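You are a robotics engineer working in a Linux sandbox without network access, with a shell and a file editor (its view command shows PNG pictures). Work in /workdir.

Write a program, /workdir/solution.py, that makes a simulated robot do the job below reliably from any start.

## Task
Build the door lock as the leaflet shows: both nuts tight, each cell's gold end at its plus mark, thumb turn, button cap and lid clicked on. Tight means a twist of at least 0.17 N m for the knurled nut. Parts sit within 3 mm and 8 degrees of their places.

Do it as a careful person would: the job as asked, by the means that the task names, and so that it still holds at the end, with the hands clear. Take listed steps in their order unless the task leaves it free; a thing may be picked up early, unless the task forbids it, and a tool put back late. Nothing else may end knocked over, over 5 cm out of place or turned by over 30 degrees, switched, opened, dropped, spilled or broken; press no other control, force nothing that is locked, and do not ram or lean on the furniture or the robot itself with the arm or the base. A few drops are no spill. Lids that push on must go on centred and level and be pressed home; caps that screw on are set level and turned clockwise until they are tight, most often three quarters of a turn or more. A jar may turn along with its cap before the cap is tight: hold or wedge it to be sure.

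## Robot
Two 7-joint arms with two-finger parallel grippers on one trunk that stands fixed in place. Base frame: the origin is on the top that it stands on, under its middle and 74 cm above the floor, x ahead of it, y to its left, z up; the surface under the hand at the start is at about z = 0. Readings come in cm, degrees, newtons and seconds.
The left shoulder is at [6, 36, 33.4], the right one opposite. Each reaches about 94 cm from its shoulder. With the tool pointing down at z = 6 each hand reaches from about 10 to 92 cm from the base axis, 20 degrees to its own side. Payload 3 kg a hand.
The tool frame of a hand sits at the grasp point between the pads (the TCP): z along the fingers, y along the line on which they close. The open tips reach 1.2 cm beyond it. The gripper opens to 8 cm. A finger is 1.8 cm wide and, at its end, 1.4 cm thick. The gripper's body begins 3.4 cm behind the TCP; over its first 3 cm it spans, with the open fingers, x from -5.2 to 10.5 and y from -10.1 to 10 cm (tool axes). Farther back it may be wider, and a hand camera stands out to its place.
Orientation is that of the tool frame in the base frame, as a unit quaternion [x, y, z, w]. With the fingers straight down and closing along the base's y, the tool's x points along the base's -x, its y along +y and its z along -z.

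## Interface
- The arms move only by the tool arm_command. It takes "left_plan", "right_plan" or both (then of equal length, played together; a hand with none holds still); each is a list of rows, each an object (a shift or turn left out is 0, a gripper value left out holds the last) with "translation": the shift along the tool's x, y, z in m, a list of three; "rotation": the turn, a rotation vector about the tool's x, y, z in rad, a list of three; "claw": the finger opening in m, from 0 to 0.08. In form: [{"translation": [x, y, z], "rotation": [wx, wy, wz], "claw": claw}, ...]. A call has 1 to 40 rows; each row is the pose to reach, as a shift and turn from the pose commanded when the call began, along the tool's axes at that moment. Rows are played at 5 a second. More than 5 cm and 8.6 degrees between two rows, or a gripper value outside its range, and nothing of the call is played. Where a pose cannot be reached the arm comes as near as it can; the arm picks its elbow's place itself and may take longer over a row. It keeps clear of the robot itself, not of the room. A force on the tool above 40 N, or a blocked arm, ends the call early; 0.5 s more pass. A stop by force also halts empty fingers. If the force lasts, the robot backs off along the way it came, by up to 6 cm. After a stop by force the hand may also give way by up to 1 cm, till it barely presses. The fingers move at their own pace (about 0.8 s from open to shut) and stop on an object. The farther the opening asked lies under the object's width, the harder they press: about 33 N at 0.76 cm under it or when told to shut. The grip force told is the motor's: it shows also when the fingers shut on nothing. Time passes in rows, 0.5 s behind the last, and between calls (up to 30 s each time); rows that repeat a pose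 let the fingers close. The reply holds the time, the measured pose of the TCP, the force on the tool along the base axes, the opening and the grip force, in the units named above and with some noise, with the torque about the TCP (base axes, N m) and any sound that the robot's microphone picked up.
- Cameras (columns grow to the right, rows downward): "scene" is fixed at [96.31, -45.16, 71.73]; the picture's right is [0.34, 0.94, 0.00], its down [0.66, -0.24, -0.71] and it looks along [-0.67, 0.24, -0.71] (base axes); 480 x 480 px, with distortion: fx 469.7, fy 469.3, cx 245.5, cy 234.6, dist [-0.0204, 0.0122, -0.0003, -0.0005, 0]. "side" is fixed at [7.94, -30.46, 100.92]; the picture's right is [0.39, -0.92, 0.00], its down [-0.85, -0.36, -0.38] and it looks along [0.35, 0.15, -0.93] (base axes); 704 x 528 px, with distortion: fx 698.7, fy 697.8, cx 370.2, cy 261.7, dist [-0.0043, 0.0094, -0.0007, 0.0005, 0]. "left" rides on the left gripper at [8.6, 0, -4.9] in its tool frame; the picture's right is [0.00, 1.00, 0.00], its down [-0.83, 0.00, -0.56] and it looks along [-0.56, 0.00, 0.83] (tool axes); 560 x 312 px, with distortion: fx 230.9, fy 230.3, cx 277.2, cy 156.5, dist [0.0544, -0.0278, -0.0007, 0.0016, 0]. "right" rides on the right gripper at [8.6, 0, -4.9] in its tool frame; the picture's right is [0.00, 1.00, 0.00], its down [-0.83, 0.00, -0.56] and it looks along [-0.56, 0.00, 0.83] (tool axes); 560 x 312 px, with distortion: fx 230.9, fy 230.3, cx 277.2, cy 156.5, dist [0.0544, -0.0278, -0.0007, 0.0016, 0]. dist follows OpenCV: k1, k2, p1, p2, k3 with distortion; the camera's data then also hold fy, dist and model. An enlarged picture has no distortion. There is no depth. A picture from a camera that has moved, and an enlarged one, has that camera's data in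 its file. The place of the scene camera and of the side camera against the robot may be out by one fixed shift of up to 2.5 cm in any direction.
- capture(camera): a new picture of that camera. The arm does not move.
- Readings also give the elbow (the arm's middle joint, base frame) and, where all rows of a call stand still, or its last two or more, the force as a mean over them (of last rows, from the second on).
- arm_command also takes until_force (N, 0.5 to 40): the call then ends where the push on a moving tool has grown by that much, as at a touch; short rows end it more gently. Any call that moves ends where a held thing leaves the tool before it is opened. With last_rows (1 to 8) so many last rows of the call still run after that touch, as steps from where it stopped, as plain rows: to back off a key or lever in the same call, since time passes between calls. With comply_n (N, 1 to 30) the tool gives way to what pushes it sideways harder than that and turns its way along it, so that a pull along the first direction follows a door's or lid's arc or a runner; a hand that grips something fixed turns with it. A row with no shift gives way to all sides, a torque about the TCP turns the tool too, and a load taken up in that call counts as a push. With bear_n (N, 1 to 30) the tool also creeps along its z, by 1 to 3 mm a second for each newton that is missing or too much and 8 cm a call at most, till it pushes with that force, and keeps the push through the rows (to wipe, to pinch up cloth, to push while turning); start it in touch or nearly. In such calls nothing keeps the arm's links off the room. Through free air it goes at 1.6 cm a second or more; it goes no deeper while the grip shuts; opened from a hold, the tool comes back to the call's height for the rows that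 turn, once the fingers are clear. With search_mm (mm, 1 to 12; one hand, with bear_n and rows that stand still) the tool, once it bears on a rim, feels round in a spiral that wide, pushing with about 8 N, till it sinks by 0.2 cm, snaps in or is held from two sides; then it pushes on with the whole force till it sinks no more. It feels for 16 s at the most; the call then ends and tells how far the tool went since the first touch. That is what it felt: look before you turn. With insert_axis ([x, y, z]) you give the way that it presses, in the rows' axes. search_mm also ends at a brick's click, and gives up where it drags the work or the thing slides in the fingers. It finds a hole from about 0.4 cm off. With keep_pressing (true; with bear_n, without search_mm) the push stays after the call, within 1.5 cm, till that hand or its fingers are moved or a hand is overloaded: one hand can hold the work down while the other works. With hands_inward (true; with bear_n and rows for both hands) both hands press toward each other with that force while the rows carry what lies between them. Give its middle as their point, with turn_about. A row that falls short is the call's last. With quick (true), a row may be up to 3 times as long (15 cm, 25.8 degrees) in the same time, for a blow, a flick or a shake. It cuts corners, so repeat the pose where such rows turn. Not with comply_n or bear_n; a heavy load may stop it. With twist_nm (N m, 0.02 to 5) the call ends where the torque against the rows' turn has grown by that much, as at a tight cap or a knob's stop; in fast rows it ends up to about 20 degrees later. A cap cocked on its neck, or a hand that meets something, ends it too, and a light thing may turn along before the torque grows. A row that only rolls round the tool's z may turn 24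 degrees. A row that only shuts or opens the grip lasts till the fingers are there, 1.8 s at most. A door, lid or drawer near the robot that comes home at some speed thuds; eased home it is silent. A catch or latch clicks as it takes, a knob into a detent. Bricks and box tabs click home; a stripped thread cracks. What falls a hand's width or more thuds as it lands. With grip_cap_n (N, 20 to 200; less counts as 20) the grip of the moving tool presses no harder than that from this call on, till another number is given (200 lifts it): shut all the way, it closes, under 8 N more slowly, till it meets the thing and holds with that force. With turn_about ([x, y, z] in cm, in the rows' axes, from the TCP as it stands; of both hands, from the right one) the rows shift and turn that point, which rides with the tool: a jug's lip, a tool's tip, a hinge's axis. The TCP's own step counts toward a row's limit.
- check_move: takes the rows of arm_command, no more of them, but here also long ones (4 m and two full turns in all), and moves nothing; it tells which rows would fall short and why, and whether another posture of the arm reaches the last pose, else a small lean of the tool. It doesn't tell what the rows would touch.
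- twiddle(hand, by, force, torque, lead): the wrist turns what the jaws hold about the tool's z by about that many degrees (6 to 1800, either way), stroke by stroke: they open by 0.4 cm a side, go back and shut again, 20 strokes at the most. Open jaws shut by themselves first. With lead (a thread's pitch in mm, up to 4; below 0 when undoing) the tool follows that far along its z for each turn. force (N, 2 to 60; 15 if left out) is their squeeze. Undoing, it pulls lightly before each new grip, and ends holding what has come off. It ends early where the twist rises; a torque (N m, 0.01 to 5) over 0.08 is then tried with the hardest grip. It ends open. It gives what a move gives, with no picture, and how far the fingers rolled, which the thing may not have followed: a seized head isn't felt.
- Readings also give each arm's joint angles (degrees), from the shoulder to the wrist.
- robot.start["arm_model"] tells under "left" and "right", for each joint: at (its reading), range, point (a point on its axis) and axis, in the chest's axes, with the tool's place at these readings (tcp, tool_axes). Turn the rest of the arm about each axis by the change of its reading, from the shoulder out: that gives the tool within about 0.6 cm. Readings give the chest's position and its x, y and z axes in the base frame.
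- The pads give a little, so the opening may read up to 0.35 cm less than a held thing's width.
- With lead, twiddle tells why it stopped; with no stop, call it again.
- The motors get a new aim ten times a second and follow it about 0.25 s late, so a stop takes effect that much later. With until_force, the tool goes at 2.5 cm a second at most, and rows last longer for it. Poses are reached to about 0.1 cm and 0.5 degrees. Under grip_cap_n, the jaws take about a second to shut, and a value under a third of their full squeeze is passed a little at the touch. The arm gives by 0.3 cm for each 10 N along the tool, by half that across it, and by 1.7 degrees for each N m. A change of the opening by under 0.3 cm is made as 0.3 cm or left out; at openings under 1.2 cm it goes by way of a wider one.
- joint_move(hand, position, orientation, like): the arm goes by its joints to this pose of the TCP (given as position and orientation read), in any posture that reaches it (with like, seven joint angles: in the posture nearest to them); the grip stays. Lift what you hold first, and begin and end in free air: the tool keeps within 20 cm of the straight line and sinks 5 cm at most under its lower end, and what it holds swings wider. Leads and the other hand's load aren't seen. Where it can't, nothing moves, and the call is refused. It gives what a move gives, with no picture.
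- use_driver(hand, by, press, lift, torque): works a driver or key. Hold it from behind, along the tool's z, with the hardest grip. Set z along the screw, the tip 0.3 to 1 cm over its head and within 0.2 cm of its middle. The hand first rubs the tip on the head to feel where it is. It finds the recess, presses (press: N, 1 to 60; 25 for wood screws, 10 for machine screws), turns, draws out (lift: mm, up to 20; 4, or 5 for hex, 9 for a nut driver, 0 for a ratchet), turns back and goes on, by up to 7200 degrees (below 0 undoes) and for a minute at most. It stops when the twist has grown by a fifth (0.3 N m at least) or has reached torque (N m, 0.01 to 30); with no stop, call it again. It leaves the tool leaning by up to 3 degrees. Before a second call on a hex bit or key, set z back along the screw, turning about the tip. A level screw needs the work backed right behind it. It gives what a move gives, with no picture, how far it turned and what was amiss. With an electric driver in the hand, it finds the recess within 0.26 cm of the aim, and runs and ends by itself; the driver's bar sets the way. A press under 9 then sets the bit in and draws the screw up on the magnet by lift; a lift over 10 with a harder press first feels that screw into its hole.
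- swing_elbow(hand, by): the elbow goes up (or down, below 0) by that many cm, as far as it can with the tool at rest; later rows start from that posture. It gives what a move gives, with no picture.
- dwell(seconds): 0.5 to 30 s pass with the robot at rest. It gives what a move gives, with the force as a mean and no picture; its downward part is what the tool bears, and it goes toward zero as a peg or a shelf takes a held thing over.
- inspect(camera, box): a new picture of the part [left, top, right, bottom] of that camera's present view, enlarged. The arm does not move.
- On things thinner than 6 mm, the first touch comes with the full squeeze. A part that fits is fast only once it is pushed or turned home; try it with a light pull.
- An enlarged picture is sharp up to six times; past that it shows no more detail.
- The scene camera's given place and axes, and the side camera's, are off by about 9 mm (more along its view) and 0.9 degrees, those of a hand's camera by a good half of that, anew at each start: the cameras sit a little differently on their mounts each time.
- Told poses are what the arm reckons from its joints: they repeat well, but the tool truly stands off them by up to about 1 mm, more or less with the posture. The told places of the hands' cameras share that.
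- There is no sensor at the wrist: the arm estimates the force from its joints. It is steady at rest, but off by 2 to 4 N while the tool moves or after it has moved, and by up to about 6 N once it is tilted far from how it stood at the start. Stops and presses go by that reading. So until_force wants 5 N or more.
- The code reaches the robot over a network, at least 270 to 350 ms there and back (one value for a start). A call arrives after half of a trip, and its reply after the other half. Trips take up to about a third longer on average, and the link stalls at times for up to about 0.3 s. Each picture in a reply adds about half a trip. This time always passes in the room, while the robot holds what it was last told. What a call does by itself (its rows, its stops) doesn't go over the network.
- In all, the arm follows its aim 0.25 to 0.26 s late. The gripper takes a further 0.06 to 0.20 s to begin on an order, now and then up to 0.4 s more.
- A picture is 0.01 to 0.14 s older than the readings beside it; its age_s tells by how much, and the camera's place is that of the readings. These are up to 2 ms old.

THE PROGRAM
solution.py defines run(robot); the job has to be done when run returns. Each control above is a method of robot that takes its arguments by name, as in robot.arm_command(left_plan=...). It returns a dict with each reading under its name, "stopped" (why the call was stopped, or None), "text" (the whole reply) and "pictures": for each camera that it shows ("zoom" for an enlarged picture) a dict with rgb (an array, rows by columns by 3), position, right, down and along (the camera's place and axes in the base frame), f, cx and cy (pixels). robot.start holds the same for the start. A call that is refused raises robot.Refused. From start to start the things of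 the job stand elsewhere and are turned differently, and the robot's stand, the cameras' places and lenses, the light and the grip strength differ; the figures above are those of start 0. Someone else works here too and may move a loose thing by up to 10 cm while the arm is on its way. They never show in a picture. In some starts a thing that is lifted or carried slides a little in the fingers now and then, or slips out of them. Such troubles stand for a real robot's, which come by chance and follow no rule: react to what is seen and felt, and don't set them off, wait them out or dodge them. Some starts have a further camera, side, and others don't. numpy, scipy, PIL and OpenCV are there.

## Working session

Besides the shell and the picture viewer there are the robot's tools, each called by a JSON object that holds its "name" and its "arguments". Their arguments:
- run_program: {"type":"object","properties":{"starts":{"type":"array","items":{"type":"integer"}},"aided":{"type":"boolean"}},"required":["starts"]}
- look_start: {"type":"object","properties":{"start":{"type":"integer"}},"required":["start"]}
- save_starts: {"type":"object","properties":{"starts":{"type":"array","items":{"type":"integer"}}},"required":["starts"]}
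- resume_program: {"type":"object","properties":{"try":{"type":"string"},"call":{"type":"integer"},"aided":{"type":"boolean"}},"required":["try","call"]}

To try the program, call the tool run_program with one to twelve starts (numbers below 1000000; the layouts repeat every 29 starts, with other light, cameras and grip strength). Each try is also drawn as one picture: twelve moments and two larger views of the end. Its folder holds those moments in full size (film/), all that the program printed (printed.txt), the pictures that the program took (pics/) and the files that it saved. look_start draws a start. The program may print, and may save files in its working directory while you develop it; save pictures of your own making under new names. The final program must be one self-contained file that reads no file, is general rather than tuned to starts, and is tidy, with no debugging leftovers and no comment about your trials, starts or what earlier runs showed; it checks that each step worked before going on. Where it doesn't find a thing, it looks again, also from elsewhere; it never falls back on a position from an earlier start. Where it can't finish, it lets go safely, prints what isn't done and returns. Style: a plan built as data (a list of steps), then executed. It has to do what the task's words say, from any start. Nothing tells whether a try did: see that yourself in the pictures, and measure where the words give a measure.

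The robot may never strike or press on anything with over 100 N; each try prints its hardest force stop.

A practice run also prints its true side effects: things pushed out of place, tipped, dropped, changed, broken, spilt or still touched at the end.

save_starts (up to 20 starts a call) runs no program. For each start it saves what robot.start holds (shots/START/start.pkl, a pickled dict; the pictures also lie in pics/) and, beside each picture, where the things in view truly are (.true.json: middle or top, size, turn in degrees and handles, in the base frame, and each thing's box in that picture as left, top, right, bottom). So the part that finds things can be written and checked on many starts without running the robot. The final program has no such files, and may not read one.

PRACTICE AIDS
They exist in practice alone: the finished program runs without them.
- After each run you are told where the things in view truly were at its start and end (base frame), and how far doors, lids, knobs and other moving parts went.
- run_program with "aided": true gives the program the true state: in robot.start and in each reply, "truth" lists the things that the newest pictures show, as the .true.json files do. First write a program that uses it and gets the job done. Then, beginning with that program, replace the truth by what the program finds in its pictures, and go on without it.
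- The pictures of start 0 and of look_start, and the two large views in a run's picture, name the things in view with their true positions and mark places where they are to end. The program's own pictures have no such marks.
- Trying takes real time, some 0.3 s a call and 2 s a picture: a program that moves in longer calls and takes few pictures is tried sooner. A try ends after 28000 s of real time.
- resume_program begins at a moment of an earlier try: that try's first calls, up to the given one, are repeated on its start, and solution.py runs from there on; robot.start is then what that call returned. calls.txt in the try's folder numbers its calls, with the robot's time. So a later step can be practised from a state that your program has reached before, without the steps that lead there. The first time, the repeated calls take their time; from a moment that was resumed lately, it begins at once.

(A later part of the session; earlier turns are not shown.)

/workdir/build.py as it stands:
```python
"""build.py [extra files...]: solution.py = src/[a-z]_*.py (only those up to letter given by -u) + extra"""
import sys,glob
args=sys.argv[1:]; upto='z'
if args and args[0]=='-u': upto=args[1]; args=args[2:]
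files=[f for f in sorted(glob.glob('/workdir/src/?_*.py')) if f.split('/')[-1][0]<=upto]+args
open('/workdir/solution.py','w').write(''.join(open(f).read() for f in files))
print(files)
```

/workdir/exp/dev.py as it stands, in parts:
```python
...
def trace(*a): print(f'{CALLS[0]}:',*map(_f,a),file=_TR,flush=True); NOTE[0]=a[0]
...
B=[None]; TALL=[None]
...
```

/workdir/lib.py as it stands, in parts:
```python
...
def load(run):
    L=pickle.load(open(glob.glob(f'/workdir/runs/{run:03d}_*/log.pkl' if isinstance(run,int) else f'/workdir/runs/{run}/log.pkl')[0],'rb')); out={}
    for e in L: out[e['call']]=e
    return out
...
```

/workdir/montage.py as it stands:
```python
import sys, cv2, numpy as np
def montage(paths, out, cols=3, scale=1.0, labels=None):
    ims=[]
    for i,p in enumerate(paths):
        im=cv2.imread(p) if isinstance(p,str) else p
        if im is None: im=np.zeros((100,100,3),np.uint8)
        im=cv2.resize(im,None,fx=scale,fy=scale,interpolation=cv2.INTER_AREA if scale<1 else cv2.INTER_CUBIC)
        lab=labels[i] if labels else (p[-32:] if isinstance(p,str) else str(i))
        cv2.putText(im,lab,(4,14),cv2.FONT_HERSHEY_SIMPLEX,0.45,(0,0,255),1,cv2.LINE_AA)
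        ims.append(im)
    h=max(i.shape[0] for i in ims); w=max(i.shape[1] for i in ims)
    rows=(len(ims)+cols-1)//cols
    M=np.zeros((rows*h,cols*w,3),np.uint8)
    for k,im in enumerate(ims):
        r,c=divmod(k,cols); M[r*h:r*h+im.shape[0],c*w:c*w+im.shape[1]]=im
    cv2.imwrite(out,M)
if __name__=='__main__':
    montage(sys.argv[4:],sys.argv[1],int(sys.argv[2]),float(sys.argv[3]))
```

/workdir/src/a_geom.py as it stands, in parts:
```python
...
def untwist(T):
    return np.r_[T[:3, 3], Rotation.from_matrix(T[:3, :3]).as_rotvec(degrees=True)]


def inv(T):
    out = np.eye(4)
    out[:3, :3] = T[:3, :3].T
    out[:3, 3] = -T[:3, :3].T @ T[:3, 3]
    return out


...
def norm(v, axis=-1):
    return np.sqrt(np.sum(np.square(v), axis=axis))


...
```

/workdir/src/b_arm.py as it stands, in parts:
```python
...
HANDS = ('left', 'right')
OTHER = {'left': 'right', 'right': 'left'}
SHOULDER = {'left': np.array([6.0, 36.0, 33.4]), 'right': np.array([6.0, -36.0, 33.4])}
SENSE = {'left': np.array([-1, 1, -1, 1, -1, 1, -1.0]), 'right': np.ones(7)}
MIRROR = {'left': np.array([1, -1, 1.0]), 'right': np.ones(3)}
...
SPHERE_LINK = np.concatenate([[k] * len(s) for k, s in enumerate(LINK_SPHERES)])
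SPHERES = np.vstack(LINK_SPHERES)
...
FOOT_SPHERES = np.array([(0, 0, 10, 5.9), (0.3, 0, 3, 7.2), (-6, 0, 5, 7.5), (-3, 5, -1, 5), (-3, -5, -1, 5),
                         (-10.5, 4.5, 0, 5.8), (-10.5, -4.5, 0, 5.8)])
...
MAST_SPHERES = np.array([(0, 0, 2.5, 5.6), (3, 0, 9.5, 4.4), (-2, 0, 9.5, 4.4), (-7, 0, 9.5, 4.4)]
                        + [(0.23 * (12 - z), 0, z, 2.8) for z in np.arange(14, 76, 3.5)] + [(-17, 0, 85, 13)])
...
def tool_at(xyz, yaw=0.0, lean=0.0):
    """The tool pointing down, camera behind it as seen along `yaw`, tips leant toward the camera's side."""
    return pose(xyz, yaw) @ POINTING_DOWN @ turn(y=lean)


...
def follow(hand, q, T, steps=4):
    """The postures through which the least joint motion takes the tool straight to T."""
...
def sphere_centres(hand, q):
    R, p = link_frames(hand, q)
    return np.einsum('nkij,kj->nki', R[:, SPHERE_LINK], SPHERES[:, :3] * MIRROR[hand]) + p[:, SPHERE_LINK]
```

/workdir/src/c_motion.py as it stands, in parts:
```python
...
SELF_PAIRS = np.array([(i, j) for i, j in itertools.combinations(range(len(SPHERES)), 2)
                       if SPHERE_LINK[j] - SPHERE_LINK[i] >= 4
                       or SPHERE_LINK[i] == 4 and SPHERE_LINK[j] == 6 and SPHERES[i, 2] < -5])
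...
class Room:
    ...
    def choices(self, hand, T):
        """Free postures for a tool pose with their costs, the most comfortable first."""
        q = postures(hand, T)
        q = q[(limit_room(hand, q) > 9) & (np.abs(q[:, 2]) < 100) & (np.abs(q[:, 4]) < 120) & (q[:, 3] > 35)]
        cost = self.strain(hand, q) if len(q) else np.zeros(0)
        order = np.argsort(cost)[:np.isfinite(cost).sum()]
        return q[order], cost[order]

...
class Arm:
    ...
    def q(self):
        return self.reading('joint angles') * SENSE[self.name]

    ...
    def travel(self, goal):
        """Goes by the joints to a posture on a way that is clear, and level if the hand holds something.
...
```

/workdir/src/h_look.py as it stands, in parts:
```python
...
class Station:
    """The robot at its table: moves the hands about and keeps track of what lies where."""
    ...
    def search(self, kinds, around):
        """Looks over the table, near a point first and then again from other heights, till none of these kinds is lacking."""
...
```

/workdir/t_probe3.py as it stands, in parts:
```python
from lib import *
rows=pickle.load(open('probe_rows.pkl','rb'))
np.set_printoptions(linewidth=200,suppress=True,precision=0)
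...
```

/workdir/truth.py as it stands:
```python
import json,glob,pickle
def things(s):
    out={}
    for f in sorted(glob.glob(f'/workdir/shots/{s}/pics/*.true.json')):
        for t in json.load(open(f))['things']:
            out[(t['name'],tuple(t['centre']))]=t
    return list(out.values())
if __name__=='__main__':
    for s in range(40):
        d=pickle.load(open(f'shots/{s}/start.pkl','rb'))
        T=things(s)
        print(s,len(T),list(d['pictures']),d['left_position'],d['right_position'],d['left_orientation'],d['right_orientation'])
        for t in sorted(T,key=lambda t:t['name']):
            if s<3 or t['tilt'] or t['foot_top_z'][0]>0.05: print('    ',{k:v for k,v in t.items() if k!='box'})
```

```bash
cd /workdir && cat > t_y.py <<'E'
from lib import *
import collections
rows=pickle.load(open('probe_rows.pkl','rb'))
rows.append(('left',np.array([[76.7, 35.0, -2.1, 103.9, 1.9, 41.1, -16.6]])*SENSE['left'],np.array([-120,-20,0,85,0,115,0.]),"the arm would meet the robot's body"))
R=SPHERES[:,3]; i,j=SELF_PAIRS.T
def boxgap(c,lo,hi):
    out=np.maximum(lo-c,c-hi); return norm(out.clip(0))+out.max(-1).clip(None,0)
out=collections.defaultdict(list)
for h,Q,o,why in rows:
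    C=sphere_centres(h,Q); c=C[-1]
    selfgap=(norm(c[i]-c[j])-R[i]-R[j])[SPHERE_LINK[i]<2].min()
    best=[]
    for k in HANDS:
        s=np.r_[SHOULDER[k][:2],0]
        d=boxgap(c-s,np.array([-15.4,-9.5,-1]),np.array([7.2,9.5,14]))-R; d[SPHERE_LINK<2]=99
        f=(cdist(c-s,FOOT_SPHERES[:,:3])-FOOT_SPHERES[:,3]).min(1)-R; f[SPHERE_LINK<2]=99
        best.append((d.min(),f.min(),d.argmin(),(c-s)[d.argmin()]*MIRROR[k]))
    d,f,n,p=min(best,key=lambda b:b[0])
    if "robot's" in why and selfgap>6 and d<7: out[int(SPHERE_LINK[n]),tuple(SPHERES[n].round(1).tolist())].append(f'{d:.1f}/{f:.1f}{p.round().astype(int).tolist()}'.replace(' ',''))
    if why=='ok' and d<3: print('ok',round(d,1),round(f,1),p.round())
for k in sorted(out): print(k,' '.join(sorted(out[k])[::1+len(out[k])//14]))
E
python t_y.py
```

```text
(4, (0.0, 8.3, 0.0, 5.0)) 1.5/3.2[4,9,20] 4.9/10.6[8,17,20] 6.4/10.6[6,15,24]
(6, (-4.0, 0.0, 11.7, 2.5)) -0.8/4.2[8,11,12] 1.1/4.0[11,10,12] 1.2/5.0[11,9,11]
(6, (-4.0, 0.0, 14.7, 2.5)) -1.4/4.1[5,11,14] -1.7/4.3[7,10,15] 1.1/3.6[11,3,14] 1.5/2.8[11,0,9] 1.9/4.2[12,9,14]
(6, (0.0, -7.7, 11.2, 3.0)) -0.1/3.7[2,12,12] -0.3/3.1[10,7,11] -1.8/3.4[8,9,12] 0.1/3.9[10,8,12] 0.8/4.0[11,7,12] 1.2/3.7[11,6,13]
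(6, (0.0, -7.7, 14.4, 3.0)) -0.2/4.2[1,12,14] -1.1/4.9[9,10,13] -1.3/4.2[5,11,14] -1.7/4.2[8,11,9] -1.8/3.2[6,11,8] 0.2/3.0[7,13,9] 1.6/3.5[12,-4,9] 1.7/2.9[12,1,9] 1.9/4.7[12,5,13] 2.4/4.4[13,-1,14]
(6, (0.0, -4.0, 14.0, 3.3)) 6.0/8.5[12,10,22]
(6, (0.0, 0.0, 7.7, 4.8)) -0.8/5.3[11,11,14]
(6, (0.0, 4.0, 14.0, 3.3)) -0.3/3.1[10,10,10]
(6, (0.0, 7.7, 11.2, 3.0)) -1.2/3.3[4,11,12] -2.3/3.7[7,10,12] -2.3/3.7[8,10,13] 0.0/3.8[10,8,13] 0.8/3.5[11,6,12]
(6, (0.0, 7.7, 14.4, 3.0)) -0.3/3.9[7,12,14] -2.1/4.5[8,10,14] 0.1/4.4[2,13,14] 0.5/3.2[11,7,8] 0.5/5.8[9,9,17] 1.1/4.2[11,5,14] 5.1/6.9[8,7,22]
(6, (8.8, 0.0, 14.8, 2.5)) -0.3/2.0[8,-2,16] -0.3/3.4[0,12,9] -1.0/3.7[9,8,13] -1.1/3.5[9,8,11] -1.5/4.1[7,11,9] -1.5/4.1[8,9,14] -1.8/3.6[8,9,11] -2.4/3.5[7,9,13] 0.5/3.5[10,6,9] 0.6/3.6[10,6,11]
```

```bash
cd /workdir && cat > exp/probe4.py <<'E'

import re
def run(robot):
    st=B[0]=Station(robot); L,R=st.arms['left'],st.arms['right']
    st.room.parked={'right':np.array([-120,-20,0,85,0,115,0.]),'left':np.array([-15.,-20,0,85,0,115,0])}
    R.travel(st.room.parked['right'])
    out=[]
    for yaw0 in (0,120,240):
        T=tool_at((28,-14,24),yaw0); q,_=st.room.choices('left',T); L.travel(q[0])
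        for phi,z,dy,lean in [*itertools.product((0,25,45,65,90,110),(2,6,12),(-45,-15,15,45),(0,)),*itertools.product((15,45,90),(2,),(-30,0,30,60),(-25,25))]:
            u=np.array([np.cos(np.radians(phi)),np.sin(np.radians(phi)),0]); f=np.array([6,-36,z])
            A,Z=tool_at(f+28*u,yaw0+dy,lean),tool_at(f+5*u,yaw0+dy,lean)
            rows=[{'translation':(m[:3]/100).tolist(),'rotation':np.radians(m[3:]).tolist()} for m in (untwist(inv(L.aim)@X) for X in (A,Z))]
            t=robot.check_move(left_plan=rows)['text']
            out.append((phi,z,yaw0+dy,lean,t,follow('left',follow('left',L.q,A,8)[-1],Z,46)))
    pickle.dump(out,open('probe4.pkl','wb'))
    print(out[0][4])
E
python build.py exp/dev.py exp/probe4.py >/dev/null
```

```text
(no output)
```

{"name": "run_program", "arguments": {"starts": [9], "aided": true}}

```text
start 9: the program ran to its end; ended at 125 s after 294 calls; force stops 0; side effects: none; picture: runs/029_start9/film.png
truly, at the start (base frame, cm): dead bolt middle [27.5, -40.6, 0.7], turned -133.0 degrees; round buzzer middle [13.1, -20.5, 0.7], turned -55.0 degrees; worm motor middle [15.5, 9.2, 0.9], turned 116.0 degrees; large gear middle [23.9, 9.0, 0.8], turned -119.0 degrees; small gear middle [36.5, 10.5, 0.8], turned -128.0 degrees; circuit board middle [51.1, 11.7, 0.8], turned 135.0 degrees; lock cover middle [41.7, -58.7, 2.3], turned 71.0 degrees; teal cell middle [22.8, -3.9, 0.7], turned -77.0 degrees; teal cell middle [35.9, 1.5, 0.7], turned -13.0 degrees; teal cell middle [47.1, -5.0, 0.7], turned 18.0 degrees; teal cell middle [35.5, -12.7, 0.7], turned 118.0 degrees; knurled nut middle [19.7, -46.7, 0.7], turned -59.0 degrees; knurled nut middle [37.3, -40.8, 0.7], turned 101.0 degrees;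 thumb turn middle [46.7, -36.1, 1.1], turned -53.0 degrees; red button cap middle [19.6, -35.3, 0.6], turned 76.0 degrees; battery lid middle [40.2, -26.2, 1.6], turned -136.0 degrees
truly, at the end (base frame, cm): dead bolt middle [27.5, -40.6, 0.7], turned -133.0 degrees; round buzzer middle [13.1, -20.5, 0.7], turned -55.0 degrees; worm motor middle [15.5, 9.2, 0.9], turned 116.0 degrees; large gear middle [23.9, 9.0, 0.8], turned -119.0 degrees; small gear middle [36.5, 10.5, 0.8], turned -128.0 degrees; circuit board middle [51.1, 11.7, 0.8], turned 135.0 degrees; lock cover middle [41.7, -58.7, 2.3], turned 71.0 degrees; teal cell middle [22.8, -3.9, 0.7], turned -77.0 degrees; teal cell middle [35.9, 1.5, 0.7], turned -13.0 degrees; teal cell middle [47.1, -5.0, 0.7], turned 18.0 degrees; teal cell middle [35.5, -12.7, 0.7], turned 118.0 degrees; knurled nut middle [19.7, -46.7, 0.7], turned -59.0 degrees; knurled nut middle [37.3, -40.8, 0.7], turned 101.0 degrees; thumb turn middle [46.7, -36.1, 1.1], turned -53.0 degrees; red button cap middle [19.6, -35.3, 0.6], turned 76.0 degrees; battery lid middle [40.2, -26.2, 1.6], turned -136.0 degrees
left hand would fall short: row 2 (row 2: the arm would meet the other arm; short by 12.5 cm and 0.0 degrees; no clear posture reaches the last pose from here)
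```

```bash
cd /workdir && cat > t_y.py <<'E'
from lib import *
import re,collections
P=pickle.load(open('runs/029_start9/probe4.pkl','rb'))
tab=collections.defaultdict(dict)
for phi,z,yaw,lean,t,Q in P:
    m=re.search(r'row (\d): (.*?); short by ([\d.]+) cm',t)
    if not m: v='  ok  '
    else: v=('r1' if m[1]=='1' else f'{5+float(m[3]):5.1f}')+('B' if 'body' in m[2] else 'O' if 'other' in m[2] else 'j')
    tab[lean,z,phi][(yaw-phi)%360]=v
for k in sorted(tab): print(k,' '.join(f'{a}:{v.strip()}' for a,v in sorted(tab[k].items())))
E
python t_y.py
```

```text
(-25, 2, 15) 15:24.6B 45:r1B 75:21.0O 105:19.2B 135:13.9O 165:13.5B 195:13.5B 225:14.8B 255:19.5B 285:21.5B 315:20.4B 345:23.0B
(-25, 2, 45) 15:r1B 45:22.2B 75:21.1B 105:19.5B 135:14.5B 165:13.6B 195:13.6B 225:14.5B 255:19.5B 285:21.5B 315:20.7B 345:23.0B
(-25, 2, 90) 0:23.1O 30:21.0B 60:21.4B 90:20.4B 120:r1B 150:r1B 180:r1B 210:r1B 240:r1B 270:r1B 300:r1B 330:r1B
(0, 2, 0) 15:20.8B 45:20.0O 75:20.4B 105:20.2B 135:18.8O 165:16.4B 195:17.7O 225:18.4O 255:20.2B 285:20.2B 315:17.5O 345:21.1B
(0, 2, 25) 20:20.7B 50:18.5B 80:20.7B 110:20.2B 140:16.9B 170:15.8B 200:15.9B 230:17.9B 260:20.7B 290:20.1B 320:17.7B 350:21.4B
(0, 2, 45) 0:21.4B 30:19.5B 60:19.5B 90:20.7B 120:19.5B 150:15.8B 180:15.8B 210:15.8B 240:19.4B 270:21.0B 300:19.2B 330:19.5B
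(0, 2, 65) 10:21.4B 40:17.7B 70:20.2B 100:20.7B 130:18.4B 160:15.9B 190:15.9B 220:15.5B 250:20.1B 280:20.7B 310:17.8B 340:20.8B
(0, 2, 90) 15:21.1B 45:18.1B 75:20.2B 105:r1B 135:r1B 165:r1B 195:r1B 225:r1B 255:20.1B 285:r1B 315:r1B 345:r1B
(0, 2, 110) 25:r1B 55:r1B 85:r1B 115:r1B 145:r1B 175:r1B 205:r1B 235:r1B 265:r1B 295:r1B 325:r1B 355:r1B
(0, 6, 0) 15:20.8B 45:21.1O 75:20.4B 105:20.2B 135:18.7O 165:17.7O 195:17.7O 225:18.5O 255:20.2B 285:20.2B 315:17.5O 345:21.1B
(0, 6, 25) 20:20.7B 50:18.4B 80:20.7B 110:20.2B 140:16.4B 170:15.8B 200:15.9B 230:17.9B 260:20.7B 290:20.1B 320:17.7B 350:21.4B
(0, 6, 45) 0:21.4B 30:19.5B 60:19.5B 90:20.7B 120:19.5B 150:15.8B 180:15.8B 210:15.8B 240:19.4B 270:21.0B 300:19.2B 330:19.5B
(0, 6, 65) 10:21.4B 40:17.7B 70:20.2B 100:20.7B 130:18.2B 160:15.9B 190:15.9B 220:15.5B 250:20.1B 280:20.7B 310:17.8B 340:20.8B
(0, 6, 90) 15:21.1B 45:18.1B 75:20.2B 105:r1B 135:r1B 165:15.8B 195:15.8B 225:r1B 255:20.1B 285:r1B 315:r1B 345:21.0B
(0, 6, 110) 25:r1B 55:r1B 85:r1B 115:r1B 145:r1B 175:r1B 205:r1B 235:r1B 265:r1B 295:r1B 325:r1B 355:r1B
(0, 12, 0) 15:18.8O 45:26.3O 75:18.4O 105:18.5O 135:18.7O 165:18.8O 195:18.8O 225:18.8O 255:18.8O 285:18.8O 315:18.5O 345:18.7O
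(0, 12, 25) 20:17.1O 50:15.6B 80:17.1O 110:16.8O 140:14.9O 170:15.1O 200:14.9O 230:15.6B 260:17.1O 290:16.8O 320:15.1O 350:17.8O
(0, 12, 45) 0:17.9O 30:15.3O 60:16.5O 90:17.1O 120:16.4O 150:13.2B 180:12.8O 210:13.3B 240:16.5O 270:17.2O 300:16.4B 330:16.4O
(0, 12, 65) 10:18.1O 40:15.4O 70:17.4O 100:17.4O 130:15.6B 160:12.9O 190:13.1O 220:14.3O 250:17.7O 280:17.2O 310:15.6B 340:18.1O
(0, 12, 90) 15:18.2O 45:16.7O 75:18.4O 105:18.2O 135:r1B 165:13.9O 195:13.9O 225:r1B 255:19.0O 285:r1B 315:r1B 345:19.1O
(0, 12, 110) 25:r1B 55:r1B 85:r1B 115:r1B 145:r1B 175:r1B 205:r1B 235:r1B 265:r1B 295:r1B 325:r1B 355:r1B
(25, 2, 15) 15:17.4B 45:15.1B 75:19.7B 105:21.0B 135:22.1B 165:21.0B 195:21.8O 225:21.1O 255:21.4B 285:19.2B 315:15.5B 345:17.5B
(25, 2, 45) 15:17.5B 45:15.3B 75:19.7B 105:21.1B 135:22.2B 165:21.1B 195:21.1B 225:20.7B 255:21.5B 285:19.5B 315:15.5B 345:17.5B
(25, 2, 90) 0:r1B 30:r1B 60:r1B 90:r1B 120:r1B 150:r1B 180:23.0O 210:20.0B 240:21.5B 270:20.4B 300:r1B 330:r1B
```

```bash
cd /workdir && cat > t_y.py <<'E'
from lib import *
import re,collections
P=pickle.load(open('runs/029_start9/probe4.pkl','rb'))
rows=[]
o=np.array([-120,-20,0,85,0,115,0.])
for phi,z,yaw,lean,t,Q in P:
    m=re.search(r'row (\d): (.*?); short by ([\d.]+) cm',t)
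    if m and m[1]=='2':
        s=(23-float(m[3]))*2; k=int(s); rows.append(('left',np.array([Q[k]+(s-k)*(Q[k+1]-Q[k])]),o,m[2]))
n4=len(rows); rows+=pickle.load(open('probe_rows.pkl','rb'))
for k in range(len(SPHERES)):
    if abs(SPHERES[k,1])==7.7: SPHERES[k,1]*=7.2/7.7; SPHERES[k,3]=3.1
R=SPHERES[:,3]; i,j=SELF_PAIRS.T
out=collections.defaultdict(list)
for n,(h,Q,o,why) in enumerate(rows):
    if 'meet' not in why: continue
    c=sphere_centres(h,Q[-1:])[0]; oc=sphere_centres(OTHER[h],o[None])[0]; best=[]
    for k in HANDS:
        v=np.c_[norm((c-SHOULDER[k])[:,:2])-10.7,c[:,2]-14.5]; d=norm(v.clip(0))+v.max(1).clip(None,0)-R; d[SPHERE_LINK<2]=99
        best.append((d.min(),'foot',d.argmin(),0))
    d=cdist(c,oc)-R-R[:,None]; a,b=np.unravel_index(d.argmin(),d.shape); oth=(d[a,b],'other',a,b)
    d=norm(c[i]-c[j])-R[i]-R[j]; k=d.argmin(); me=(d[k],'self',j[k],i[k])
    d,g,a,b=oth if 'other' in why else min(best) if min(best)[0]<me[0]-2 else me
    out[n<n4,g,int(SPHERE_LINK[a]),tuple((SPHERES[a]*[1,np.sign(SPHERES[a,1]) if SPHERE_LINK[a]==6 else 1,1,1]).round(1).tolist()),int(SPHERE_LINK[b])].append(round(float(d),1))
for k in sorted(out): v=sorted(out[k]); print(*k,len(v),v[::1+len(v)//7],v[-1])
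E
python t_y.py
```

```text
False foot 4 (0.0, 8.3, 0.0, 5.0) 0 3 [5.0, 8.4, 8.4] 8.4
False foot 5 (-8.8, 0.0, 1.0, 5.0) 0 1 [7.1] 7.1
False foot 6 (-4.0, 0.0, 11.7, 2.5) 0 2 [-1.6, -0.5] -0.5
False foot 6 (-4.0, 0.0, 14.7, 2.5) 0 6 [-2.0, -1.9, -1.6, -1.5, -1.4, -1.4] -1.4
False foot 6 (0.0, 6.0, 8.4, 3.0) 0 2 [-0.3, 0.1] 0.1
False foot 6 (0.0, 7.2, 11.2, 3.1) 0 24 [-1.5, -1.4, -1.2, -0.8, -0.6, -0.4] 8.1
False foot 6 (0.0, 7.2, 14.4, 3.1) 0 29 [-1.5, -1.2, -0.9, -0.8, -0.3, 4.6] 8.4
False foot 6 (8.8, 0.0, 14.8, 2.5) 0 22 [-2.6, -1.6, -1.4, -1.2, -0.9, 7.1] 8.5
False other 4 (0.0, 8.3, 0.0, 5.0) 1 7 [-3.1, -2.2, -0.1, 0.2] 0.2
False other 4 (0.0, 9.3, -6.0, 3.7) 1 1 [-1.6] -1.6
False other 5 (-8.8, 0.0, -4.0, 5.0) 1 7 [-0.4, 0.1, 0.1, 0.7] 0.7
False other 5 (-8.8, 0.0, 1.0, 5.0) 1 1 [0.6] 0.6
False other 6 (0.0, 6.0, 8.4, 3.0) 1 1 [-0.1] -0.1
False other 6 (0.0, 7.2, 14.4, 3.1) 0 3 [0.7, 1.2, 1.4] 1.4
False other 6 (8.8, 0.0, 14.8, 2.5) 0 1 [0.2] 0.2
False self 4 (0.0, 4.5, 0.0, 5.2) 0 1 [-7.1] -7.1
False self 4 (0.0, 8.3, 0.0, 5.0) 0 3 [-4.5, 0.5, 6.5] 6.5
False self 4 (0.0, 9.3, -6.0, 3.7) 0 1 [0.3] 0.3
False self 5 (-8.8, 0.0, -4.0, 5.0) 1 4 [-1.5, -1.2, -0.7, 0.7] 0.7
False self 5 (0.0, -0.8, 0.0, 5.2) 0 12 [-3.7, -1.5, -1.3, -0.3, 0.3, 7.6] 9.0
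False self 5 (0.0, -0.8, 0.0, 5.2) 1 8 [2.7, 5.6, 9.1, 9.9] 10.8
False self 6 (0.0, 0.0, 7.7, 4.8) 4 81 [8.0, 10.5, 10.7, 11.0, 11.2, 11.3, 11.4] 11.5
False self 6 (0.0, 6.0, 8.4, 3.0) 4 18 [8.0, 9.6, 9.7, 9.8, 10.1, 10.7] 11.2
False self 6 (0.0, 7.2, 11.2, 3.1) 4 3 [9.7, 10.9, 11.3] 11.3
True foot 4 (0.0, 8.3, 0.0, 5.0) 0 1 [1.3] 1.3
True foot 6 (-4.0, 0.0, 11.7, 2.5) 0 2 [-1.0, -0.7] -0.7
True foot 6 (-4.0, 0.0, 14.7, 2.5) 0 19 [-1.4, -1.3, -1.2, -1.0, -0.7, -0.7, -0.6] -0.6
True foot 6 (0.0, 0.0, 7.7, 4.8) 0 3 [0.3, 0.4, 0.4] 0.4
True foot 6 (0.0, 6.0, 8.4, 3.0) 0 3 [0.5, 0.6, 0.6] 0.6
True foot 6 (0.0, 7.2, 11.2, 3.1) 0 18 [-1.1, -0.7, -0.5, -0.2, -0.1, -0.1] -0.1
True foot 6 (0.0, 7.2, 14.4, 3.1) 0 69 [-1.6, -0.4, -0.3, -0.2, -0.1, -0.1, 0.3] 0.8
True foot 6 (8.8, 0.0, 14.8, 2.5) 0 36 [-1.3, -0.9, -0.7, -0.5, -0.4, -0.4] -0.0
True other 4 (0.0, 8.3, 0.0, 5.0) 0 7 [-0.9, 1.3, 1.5, 1.7] 1.7
True other 4 (0.0, 8.3, 0.0, 5.0) 1 17 [-0.6, -0.2, 0.1, 0.4, 1.2, 2.0] 2.3
True other 5 (-8.8, 0.0, -4.0, 5.0) 0 2 [0.7, 0.8] 0.8
True other 5 (-8.8, 0.0, -4.0, 5.0) 1 8 [-0.1, 0.7, 0.9, 1.3] 1.5
True other 5 (-8.8, 0.0, 1.0, 5.0) 0 2 [1.4, 1.4] 1.4
True other 6 (-4.0, 0.0, 11.7, 2.5) 0 1 [1.0] 1.0
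True other 6 (-4.0, 0.0, 14.7, 2.5) 0 1 [1.0] 1.0
True other 6 (0.0, 6.0, 8.4, 3.0) 0 1 [2.1] 2.1
True other 6 (0.0, 7.2, 11.2, 3.1) 0 6 [1.9, 2.0, 2.1, 2.3, 2.4, 2.6] 2.6
True other 6 (0.0, 7.2, 14.4, 3.1) 0 11 [1.2, 1.4, 1.5, 1.6, 2.0, 2.1] 2.1
True other 6 (8.8, 0.0, 14.8, 2.5) 0 10 [0.7, 1.1, 1.4, 1.8, 2.2] 2.5
```

```bash
cd /workdir && cat >> t_y.py <<'E'
print('----')
res=[]
for n,(h,Q,o,why) in enumerate(rows):
    if "robot's" not in why: continue
    c=sphere_centres(h,Q[-1:])[0]
    f=[]
    for k in HANDS:
        v=np.c_[norm((c-SHOULDER[k])[:,:2])-10.7,c[:,2]-14.5]; d=norm(v.clip(0))+v.max(1).clip(None,0)-R; d[SPHERE_LINK<2]=99; f.append(d.min())
    me=(norm(c[i]-c[j])-R[i]-R[j]).min()
    if min(f)>2 and me>3:
        d=cdist(c,MAST_SPHERES[:,:3])-MAST_SPHERES[:,3]-R[:,None]; a,b=np.unravel_index(d.argmin(),d.shape)
        res.append(f'{d[a,b]:.1f}:L{SPHERE_LINK[a]}{c[a].round().astype(int).tolist()}n{len(Q)}'.replace(' ',''))
print(len(res),' '.join(sorted(res,key=lambda s:float(s.split(':')[0]))[::4]))
for phi,z,yaw,lean,t,Q in P:
    if phi==90 and lean==0 and z in(2,12):
        c=sphere_centres('left',Q[:1])[0]; d=cdist(c,MAST_SPHERES[:,:3])-MAST_SPHERES[:,3]-R[:,None]
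        m=re.search(r'row (\d): (.*?); short by ([\d.]+) cm',t); print(f'z{z} y{yaw} {d.min():.1f}',m[1],m[3] if m[1]=='1' else '',end=' | ')
E
python t_y.py | sed -n '/----/,$p'
```

```text
----
127 -6.5:L4[-6,-1,36]n20 -5.5:L4[-5,-2,37]n37 -5.1:L6[5,0,9]n28 -4.8:L6[4,1,9]n28 -4.7:L6[5,-1,9]n28 -4.6:L6[5,0,11]n35 -4.6:L6[5,-2,9]n29 -4.5:L4[0,0,24]n30 -4.4:L4[1,0,23]n28 -4.2:L6[5,-2,9]n37 -4.2:L6[6,2,9]n28 -4.0:L6[6,1,8]n32 -3.9:L6[6,3,10]n37 -3.8:L6[5,3,10]n37 -3.7:L6[6,3,9]n31 -3.5:L6[6,-2,8]n31 -3.3:L6[6,3,10]n34 -3.1:L6[5,4,9]n28 -2.8:L6[4,1,14]n32 -2.7:L6[-2,-4,9]n34 -2.6:L6[6,-4,10]n33 -2.5:L6[2,0,16]n36 -2.4:L6[2,-1,14]n40 -2.3:L4[-2,-4,37]n37 -2.0:L6[2,5,12]n30 -1.8:L4[-2,5,37]n36 -1.7:L6[1,-3,22]n34 -1.6:L4[1,-2,31]n36 -1.4:L6[1,3,21]n32 -0.6:L6[2,-4,21]n40 8.7:L5[8,-9,37]n15 20.5:L2[1,-27,59]n6
z2 y-45 -3.9 1 6.8 | z2 y-15 -4.0 2  | z2 y15 -5.5 1 4.4 | z2 y45 -5.0 1 8.1 | z12 y-45 -4.5 1 2.0 | z12 y-15 -4.5 2  | z12 y15 -4.6 1 2.1 | z12 y45 -4.6 1 5.2 | z2 y75 -3.1 1 0.8 | z2 y105 -3.6 2  | z2 y135 -4.1 2  | z2 y165 -4.6 2  | z12 y75 -4.3 2  | z12 y105 -4.4 2  | z12 y135 -4.4 2  | z12 y165 -4.5 2  | z2 y195 -5.5 1 3.3 | z2 y225 -4.1 1 5.2 | z2 y255 -4.6 1 0.7 | z2 y285 -5.1 1 1.0 | z12 y195 -4.5 2  | z12 y225 -4.5 1 1.9 | z12 y255 -4.6 2  | z12 y285 -4.6 2  | 
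```

```bash
cd /workdir && grep -n "== nut" runs/025_start1/trace.txt | head -3; awk -F: '$1>=560 && $1<=600' runs/025_start1/trace.txt | head -0; python - <<'E'
import re
for r in ('025_start1','025_start2'):
    T=open(f'/workdir/runs/{r}/trace.txt').read().splitlines()
    k=[i for i,l in enumerate(T) if 'screwed' in l and float(l.split()[2])<1000][0]
    j=max(i for i in range(k) if '== nut' in T[i])
    print(r); print('\n'.join(l[:190] for l in T[j:k+5]))
E
```

```text
281:513: == nut relay right 9.87 2.40 15.00 930.40
287:534: == nut direct left 6.75 2.40 0.00 977.50
326:685: == nut relay right 12.43 2.40 0.00 1247.30
025_start1
711: == nut direct left 5.39 2.40 0.00 1303.40
721: examine nut [42.46 3.19 0.00] -44.94 0 ['0:0.98/1.17'] TRUE [0.01 0.04 0.00] -7 tilt 0
723: near [-0.01 0.00 -0.01 0.00 0.00 0.99] 0.99 TRUE [0.00 0.04 -0.01] -6 tilt 0
725: grip [0.01 0.03 0.02 -0.09 -0.21 -0.02] 2.08 2.40 [40.80]
730: in hand [0.10 0.00 -0.05 -0.00 0.02 0.02] 1.00 [0.08 0.00 -0.04 -0.06 0.71 0.18] 0.86 2.08
731: host [-0.03 0.04 0.01 -0.00 -0.00 -0.01] 0.64
732: over seat [-0.06 -0.03 -0.03 0.16 0.02 -0.09] [-0.10 -1.30 -2.30]
733: down True [0.03 -0.05 0.32] [-0.50 0.80 -1.70] TRUE [0.03 0.11 -0.29] -6 tilt 0
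735: down True [0.03 -0.02 0.27] [-1.50 0.30 -1.60] TRUE [0.03 0.11 -0.29] -6 tilt 1
737: down True [0.13 -0.09 0.32] [0.30 -0.60 -0.40] TRUE [-0.07 0.21 -0.29] -6 tilt 0
739: down True [0.05 0.09 0.19] [-0.70 -0.90 -0.80] TRUE [0.03 0.01 -0.19] -6 tilt 1
740: stroke 149.92 False [0.00 0.10 2.02] [0.30 -0.50 1.20] [0.07 -0.23 -0.18] 2.05 TRUE [0.09 -0.20 -0.29] 7 tilt 1
746: screwed 149.92 0 1370.10
748: seated [0.02 0.06 -0.05 -0.22 0.77 0.08] 0.07 0.28 0.27 FALSE [3.50 -10.01 0.00] -4 tilt 0
750: seated [0.15 -0.13 -0.03 0.33 0.47 -0.06] 0.20 0.33 0.33 FALSE [3.50 -10.01 0.00] -4 tilt 0
752: seated [0.21 -0.18 0.05 0.43 0.40 -0.06] 0.21 0.33 0.33 FALSE [3.50 -10.01 0.00] -4 tilt 0
752:    !! trouble: it is not in its seat
025_start2
642: == nut direct left 6.76 2.40 0.00 1204.70
651: examine nut [42.38 3.21 0.00] -164.88 0 ['0:0.96/1.14'] TRUE [0.04 0.09 0.00] 7 tilt 0
653: near [-0.08 0.02 -0.03 0.00 0.00 -0.71] 0.99 TRUE [0.11 0.10 -0.03] 6 tilt 0
655: grip [-0.02 -0.01 -0.04 0.11 0.01 0.08] 2.09 2.40 [25.60]
660: in hand [0.03 -0.00 0.04 0.00 0.03 -0.09] 0.86 [0.06 -0.00 0.02 0.05 0.44 -0.28] 0.85 2.09
661: host [-0.06 -0.01 -0.00 -0.01 0.00 0.07] 0.70
662: over seat [-0.00 0.01 0.01 0.02 -0.23 -0.13] [1.40 0.00 -0.70]
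663: down True [-0.01 -0.02 0.19] [0.80 1.70 -0.50] TRUE [-0.08 0.14 -0.20] 6 tilt 1
664: stroke 89.94 False [0.03 -0.03 2.03] [0.90 0.30 -1.30] [-0.32 0.20 -0.27] 2.07 TRUE [0.01 0.12 -0.30] 6 tilt 2
670: screwed 89.94 0 1255.50
672: seated [-0.08 0.21 0.10 -0.02 1.37 0.21] 0.16 0.54 0.55 FALSE [-1.17 1.59 -0.30] -5 tilt 90
674: seated [0.02 0.06 -0.09 -0.18 0.17 0.14] 0.19 0.44 0.47 FALSE [-1.17 1.59 -0.30] -5 tilt 90
676: seated [-0.12 -0.11 0.02 0.20 -0.30 0.08] 0.29 0.42 0.44 FALSE [-1.17 1.59 -0.30] -5 tilt 90
676:    !! trouble: it is not in its seat
```

```bash
cd /workdir && python - <<'E'
import re,glob
for f in sorted(glob.glob('/workdir/runs/02[0-5]_*/trace.txt')):
    T=open(f).read().splitlines(); 
    for j,l in enumerate(T):
        if '== nut direct' in l:
            out=[];n=0
            for m in T[j+1:]:
                if '== ' in m: break
                t=re.search(r'TRUE \[(.*?)\]',m); t=t[1].split() if t else ['?']*3
                if ' down ' in m: w=re.search(r'down (\w)\w+ \[(.*?)\] \[(.*?)\]',m); out.append(f'{w[1]}{w[2].split()[2]}/F{w[3].split()[2][:-1]}({t[0]},{t[1]},{t[2]})')
                if ' stroke ' in m:
                    n+=1
                    if n<3: w=re.search(r'stroke (\S+) (\w)\w+ \[(.*?)\] \[(.*?)\]',m); out.append(f'S{w[1][:-3]}{w[2]} F{w[4].split()[2][:-1]}({t[2]})')
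                if 'screwed' in m: out.append('='+m.split()[2][:-3])
            if out: print(f.split('/')[-2],' '.join(out[-7:]))
E
```

```text
020_start0 F-0.07/F-0.8(-0.12,0.01,-0.27) S89F F-1.3(-0.27) S90F F-1.0(0.03) =3243
020_start0 T0.23/F-0.6(-0.11,-0.03,-0.31) T0.22/F-1.0(-0.11,-0.13,-0.31) T0.21/F-0.9(0.09,-0.23,-0.31) T-0.08/F0.4(0.19,0.07,-0.01) S150F F0.7(-0.01) S150F F0.7(-0.51) =2342
020_start1 F-0.08/F0.3(-0.01,-0.02,0.03) S89F F-0.1(0.03) S90F F-0.7(-0.47) =2147
020_start4 T-0.06/F4.0(0.06,-0.01,-0.03) S90F F0.4(-0.03) S90F F0.8(-0.53) =2216
020_start4 T-0.14/F3.8(0.12,0.08,0.05) S150F F1.2(0.05) S150F F0.3(-0.45) =2238
020_start6 F-0.07/F2.3(-0.10,-0.02,0.01) S90F F2.2(0.01) S89F F-0.2(-0.59) =2175
020_start6 F-0.13/F-0.6(0.03,0.09,0.07) S150F F-3.4(0.07) S150F F0.5(-0.43) =2204
025_start0 T0.02/F-1.3(-0.01,0.05,-0.04) S89F F-1.5(-0.04) S89F F0.3(-0.54) =2160
025_start0 T0.39/F-1.4(0.23,-0.18,-0.45) T0.35/F-1.0(0.33,-0.08,-0.45) T0.36/F-2.8(0.23,0.12,-0.45) T0.09/F-0.3(0.03,0.12,-0.15) S149F F0.7(-0.15) S149F F-0.6(-0.65) =2219
025_start1 F-0.04/F-0.5(-0.01,0.02,0.05) S89F F-1.4(0.05) S90F F0.3(-0.45) =2163
025_start1 T0.32/F-1.7(0.03,0.11,-0.29) T0.27/F-1.6(0.03,0.11,-0.29) T0.32/F-0.4(-0.07,0.21,-0.29) T0.19/F-0.8(0.03,0.01,-0.19) S149F F1.2(-0.29) =149
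025_start1 T0.33/F-0.2(-0.15,0.11,-0.32) T0.33/F-1.0(-0.25,0.11,-0.32) T0.32/F-0.5(-0.15,0.01,-0.32) F0.06/F1.8(0.05,0.01,-0.02) S149F F0.1(-0.02) S150F F-1.2(-0.52) =2180
025_start19 T0.02/F1.9(0.13,-0.04,0.01) S90F F1.6(0.01) S90F F0.1(-0.49) =2266
025_start19 T0.08/F0.0(0.11,-0.02,-0.02) S150F F2.8(-0.02) S150F F2.2(-0.52) =2231
025_start2 T0.19/F-0.5(-0.08,0.14,-0.20) S89F F-1.3(-0.30) =89
025_start2 F-0.04/F0.4(-0.04,0.11,0.01) S11T F0.1(0.01) S17T F0.8(-0.59) =2080
```

```bash
cd /workdir && python - <<'E'
import re,glob
for f in sorted(glob.glob('/workdir/runs/0[12]*_*/trace.txt')):
    T=open(f).read().splitlines(); last=''; g=None; ng=0; out=[]
    for j,l in enumerate(T):
        if ' near ' in l or 'examine' in l:
            m=re.search(r'examine (.*?) \[(.*?)\]',l)
            if m: last=m[1]+' '+' '.join(x[:-3] for x in m[2].split()[:2])
        if ': grip ' in l: g=int(l.split(':')[0]); gl=last; ng+=1
        if 'left the tool' in l and g:
            d=[x for x in T[j:j+6] if 'DROPPED' in x]
            out.append(f"{gl} +{int(l.split(':')[0])-g}{l.split()[2][0]} {re.search(r'\[(.*?)\]',d[0])[1] if d else '-'}")
    if ng>5: print(f.split('/')[-2],ng,'|',' | '.join(out))
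E
```

```text
015_start0 20 | bolt 28 -31 +1a 29.15 -30.87 11.05 | nut 51 -37 +1a 50.95 -37.30 11.55
015_start1 19 | small gear 39 -9 +1a 39.59 -9.47 12.83 | nut 42 3 +1a 42.67 3.21 12.14
015_start2 10 | 
015_start3 19 | nut 50 -34 +1a 50.23 -34.07 8.54
015_start5 12 | 
020_start0 18 | bolt 28 -31 +2j 47.75 -22.10 17.59 | nut 65 -31 +2j 49.94 -12.58 26.27
020_start1 17 | bolt 31 -42 +3j 57.62 4.28 20.77 | nut 27 -62 +2j 34.16 -66.18 20.81
020_start4 21 | 
020_start6 21 | bolt 33 -37 +1a 32.54 -36.12 15.99
021_start7 13 | 
021_start8 13 | 
025_start0 19 | button cap 52 -29 +2j 52.56 -16.38 12.32
025_start1 30 | cell 37 -4 +4a 48.47 9.19 7.07 | bolt 31 -42 +1a 30.99 -39.26 10.17 | cover 54 -60 +1a 53.75 -59.52 12.23
025_start19 23 | buzzer 56 -10 +9a - | bolt 60 -17 +1a - | nut 47 -40 +2j 46.36 -32.26 12.68
025_start2 22 | buzzer 42 3 +10a -
025_start22 6 | cell 46 -12 +10a - | buzzer 43 8 +10a -
025_start9 22 | 
```

```bash
cd /workdir && t(){ awk -F: -v a=$2 -v b=$3 '$1>=a && $1<=b' runs/$1/trace.txt | cut -c1-${4:-200}; echo; }; t 025_start1 753 830 | grep -v "   hit" | head -40; t 025_start9 108 122; grep -n -B4 "not under the hand\|met something" runs/025_start1/trace.txt runs/025_start2/trace.txt | cut -d/ -f2- | cut -c1-190
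```

```text
754: station left [21.00 9.00 0.70] 1387.10
756: examine nut [39.15 -46.12 0.00] 0.00 180 ['0:0.78/0.94', '90:0.41/0.32', '180:0.93/1.11'] FALSE [0.04 -0.08 1.40] 1 tilt 180
756: == nut righting right 12.40 2.40 24.00 1387.10
765: examine nut [39.14 -46.07 0.00] 166.88 180 ['180:0.91/1.10', '0:0.84/0.98', '90:0.60/0.62'] FALSE [0.16 -0.02 1.40] -3 tilt 180
767: examine nut [39.27 -46.02 0.00] 163.40 180 ['180:0.91/0.82', '0:0.44/0.43', '90:0.00/0.00'] FALSE [0.20 -0.03 1.40] -5 tilt 180
768: near [-0.08 -0.00 -0.05 0.00 -0.00 0.63] 0.88 FALSE [0.27 -0.05 1.35] -4 tilt 180
770: grip [-0.01 0.03 0.01 -0.07 0.04 -0.12] 2.02 2.40 [40.80]
776: in hand [-0.44 -0.07 0.38 0.01 -0.01 -1.60] 0.94 [-0.65 -0.05 0.51 -0.45 -2.62 -0.29] 0.96 2.02
778: set down [-0.03 -0.05 -0.14] [3.00 -2.10 2.30]
781: station right [-30.00 -3.00 0.70] 1455.60
783: examine nut [27.96 -2.03 0.00] -43.80 90 ['90:0.79/0.94', '0:0.46/0.44', '180:0.46/0.46'] TRUE [0.36 0.33 0.92] -0 tilt 90
783: == nut righting left 16.33 2.40 24.00 1455.60
793: examine nut [27.85 -2.02 0.00] -48.38 90 ['90:0.77/0.91', '0:0.51/0.58', '180:0.58/0.67'] FALSE [-0.83 -0.84 0.92] -1 tilt 90
793:    !! trouble: it does not lie as it did
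793: == nut righting right 11.63 2.40 24.00 1479.60
803: examine nut [27.69 -2.30 0.00] 131.44 90 ['90:0.83/0.91', '0:0.59/0.70', '180:0.65/0.67'] FALSE [0.63 0.46 0.92] 0 tilt 90
803:    !! trouble: it does not lie as it did
803: == nut righting left 20.36 2.40 24.00 1504.70
814: examine nut [28.12 -1.89 0.00] -47.51 90 ['90:0.74/0.87', '0:0.55/0.62', '180:0.58/0.67'] FALSE [-0.85 -0.89 0.92] -0 tilt 90
814:    !! trouble: it does not lie as it did
814: == nut righting left 12.76 2.40 24.00 1529.90
821: examine nut [27.66 -2.34 0.00] 131.81 90 ['90:0.80/0.88', '0:0.59/0.69', '180:0.64/0.67'] FALSE [0.65 0.46 0.92] 1 tilt 90
821:    !! trouble: it does not lie as it did
821: == nut righting left 24.50 2.40 24.00 1544.20
827: examine nut [28.16 -1.90 0.00] -46.97 90 ['90:0.76/0.89', '0:0.56/0.63', '180:0.59/0.68'] FALSE [-0.83 -0.88 0.92] 0 tilt 90
827:    !! trouble: it does not lie as it did
827: == nut righting right 15.79 2.40 24.00 1556.40

108: grip [0.01 0.04 0.02 0.01 0.11 -0.06] 4.92 5.00 [31.00]
112: in hand [0.03 -0.00 -0.03 0.01 0.00 -0.13] 0.98 [-0.11 -0.00 -0.02 0.81 4.83 1.20] 0.97 4.92
113: host [-0.06 0.01 -0.06 -0.00 -0.00 0.01] 0.59
114: over seat [-0.02 -0.03 0.02 0.17 -0.00 0.22] [0.50 -0.30 -0.70]
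115: down True [-0.02 -0.01 0.27] [0.50 0.10 -0.30] TRUE [-0.02 0.26 -0.26] -0 tilt 0
119:    >> arm_command None stopped in row 21 (left hand): the force on the tool passed its limit at 40 N (the readings are from after the stop); the commanded pose is now the measured one
119: pressed [0.12 -0.04 0.09] [0.80 -0.10 -0.10] 0 TRUE [-0.12 0.16 -0.06] -0 tilt 11
121: seated [0.05 0.06 -0.14 -0.37 0.10 2.12] 0.82 1.00 0.50 TRUE [-0.13 0.10 0.00] -0 tilt 11
121: == cell direct left 17.25 5.00 0.00 166.20

025_start1/trace.txt-87-97: seated [0.06 0.12 -0.15 -0.36 0.10 2.31] 0.81 0.95 0.50 TRUE [-0.12 -0.02 0.00] 0 tilt 11
025_start1/trace.txt-88-97: == cell direct left 13.27 5.00 0.00 146.30
025_start1/trace.txt-89-101: examine cell [28.34 -4.00 0.00] 76.97 0 ['0:0.97/1.11'] TRUE [0.02 -0.01 0.00] 0 tilt 0
025_start1/trace.txt-90-103: near [0.00 0.00 0.00 0.00 0.00 0.00] 0.00 FALSE [-2.88 -6.51 0.00] -108 tilt 75
025_start1/trace.txt:91:103:    !! trouble: it is not under the hand
--
025_start1/trace.txt-124-174: near [-0.02 -0.01 0.01 0.00 0.00 -0.07] 0.98 TRUE [0.01 -0.01 0.01] 0 tilt 0
025_start1/trace.txt-125-176: grip [-0.04 -0.03 -0.03 -0.15 -0.06 -0.22] 1.27 1.40 [41.40]
025_start1/trace.txt-126-179: in hand [-0.01 0.00 0.08 -0.00 0.02 -0.27] 0.97 [0.02 -0.00 0.06 -0.23 0.34 -0.24] 0.97 1.27
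025_start1/trace.txt-127-180:    >> arm_command None stopped in row 12 (left hand): the held thing left the tool; the commanded pose is now the measured one
025_start1/trace.txt:128:180:    !! trouble: the hand met something
--
025_start2/trace.txt-115-150: seated [0.11 0.14 -0.17 -0.26 0.16 2.01] 0.77 0.96 0.51 TRUE [-0.18 -0.01 0.00] 0 tilt 11
025_start2/trace.txt-116-150: == cell relay left 10.27 5.00 0.00 234.20
025_start2/trace.txt-117-154: examine cell [41.97 -6.84 0.00] -175.66 0 ['0:0.91/0.64'] TRUE [-0.00 -0.02 0.00] 0 tilt 0
025_start2/trace.txt-118-156: near [0.35 -0.02 -0.00 -0.00 0.00 -2.88] 0.26 FALSE [2.24 -6.93 -0.00] -3 tilt 78
025_start2/trace.txt:119:156:    !! trouble: it is not under the hand
```

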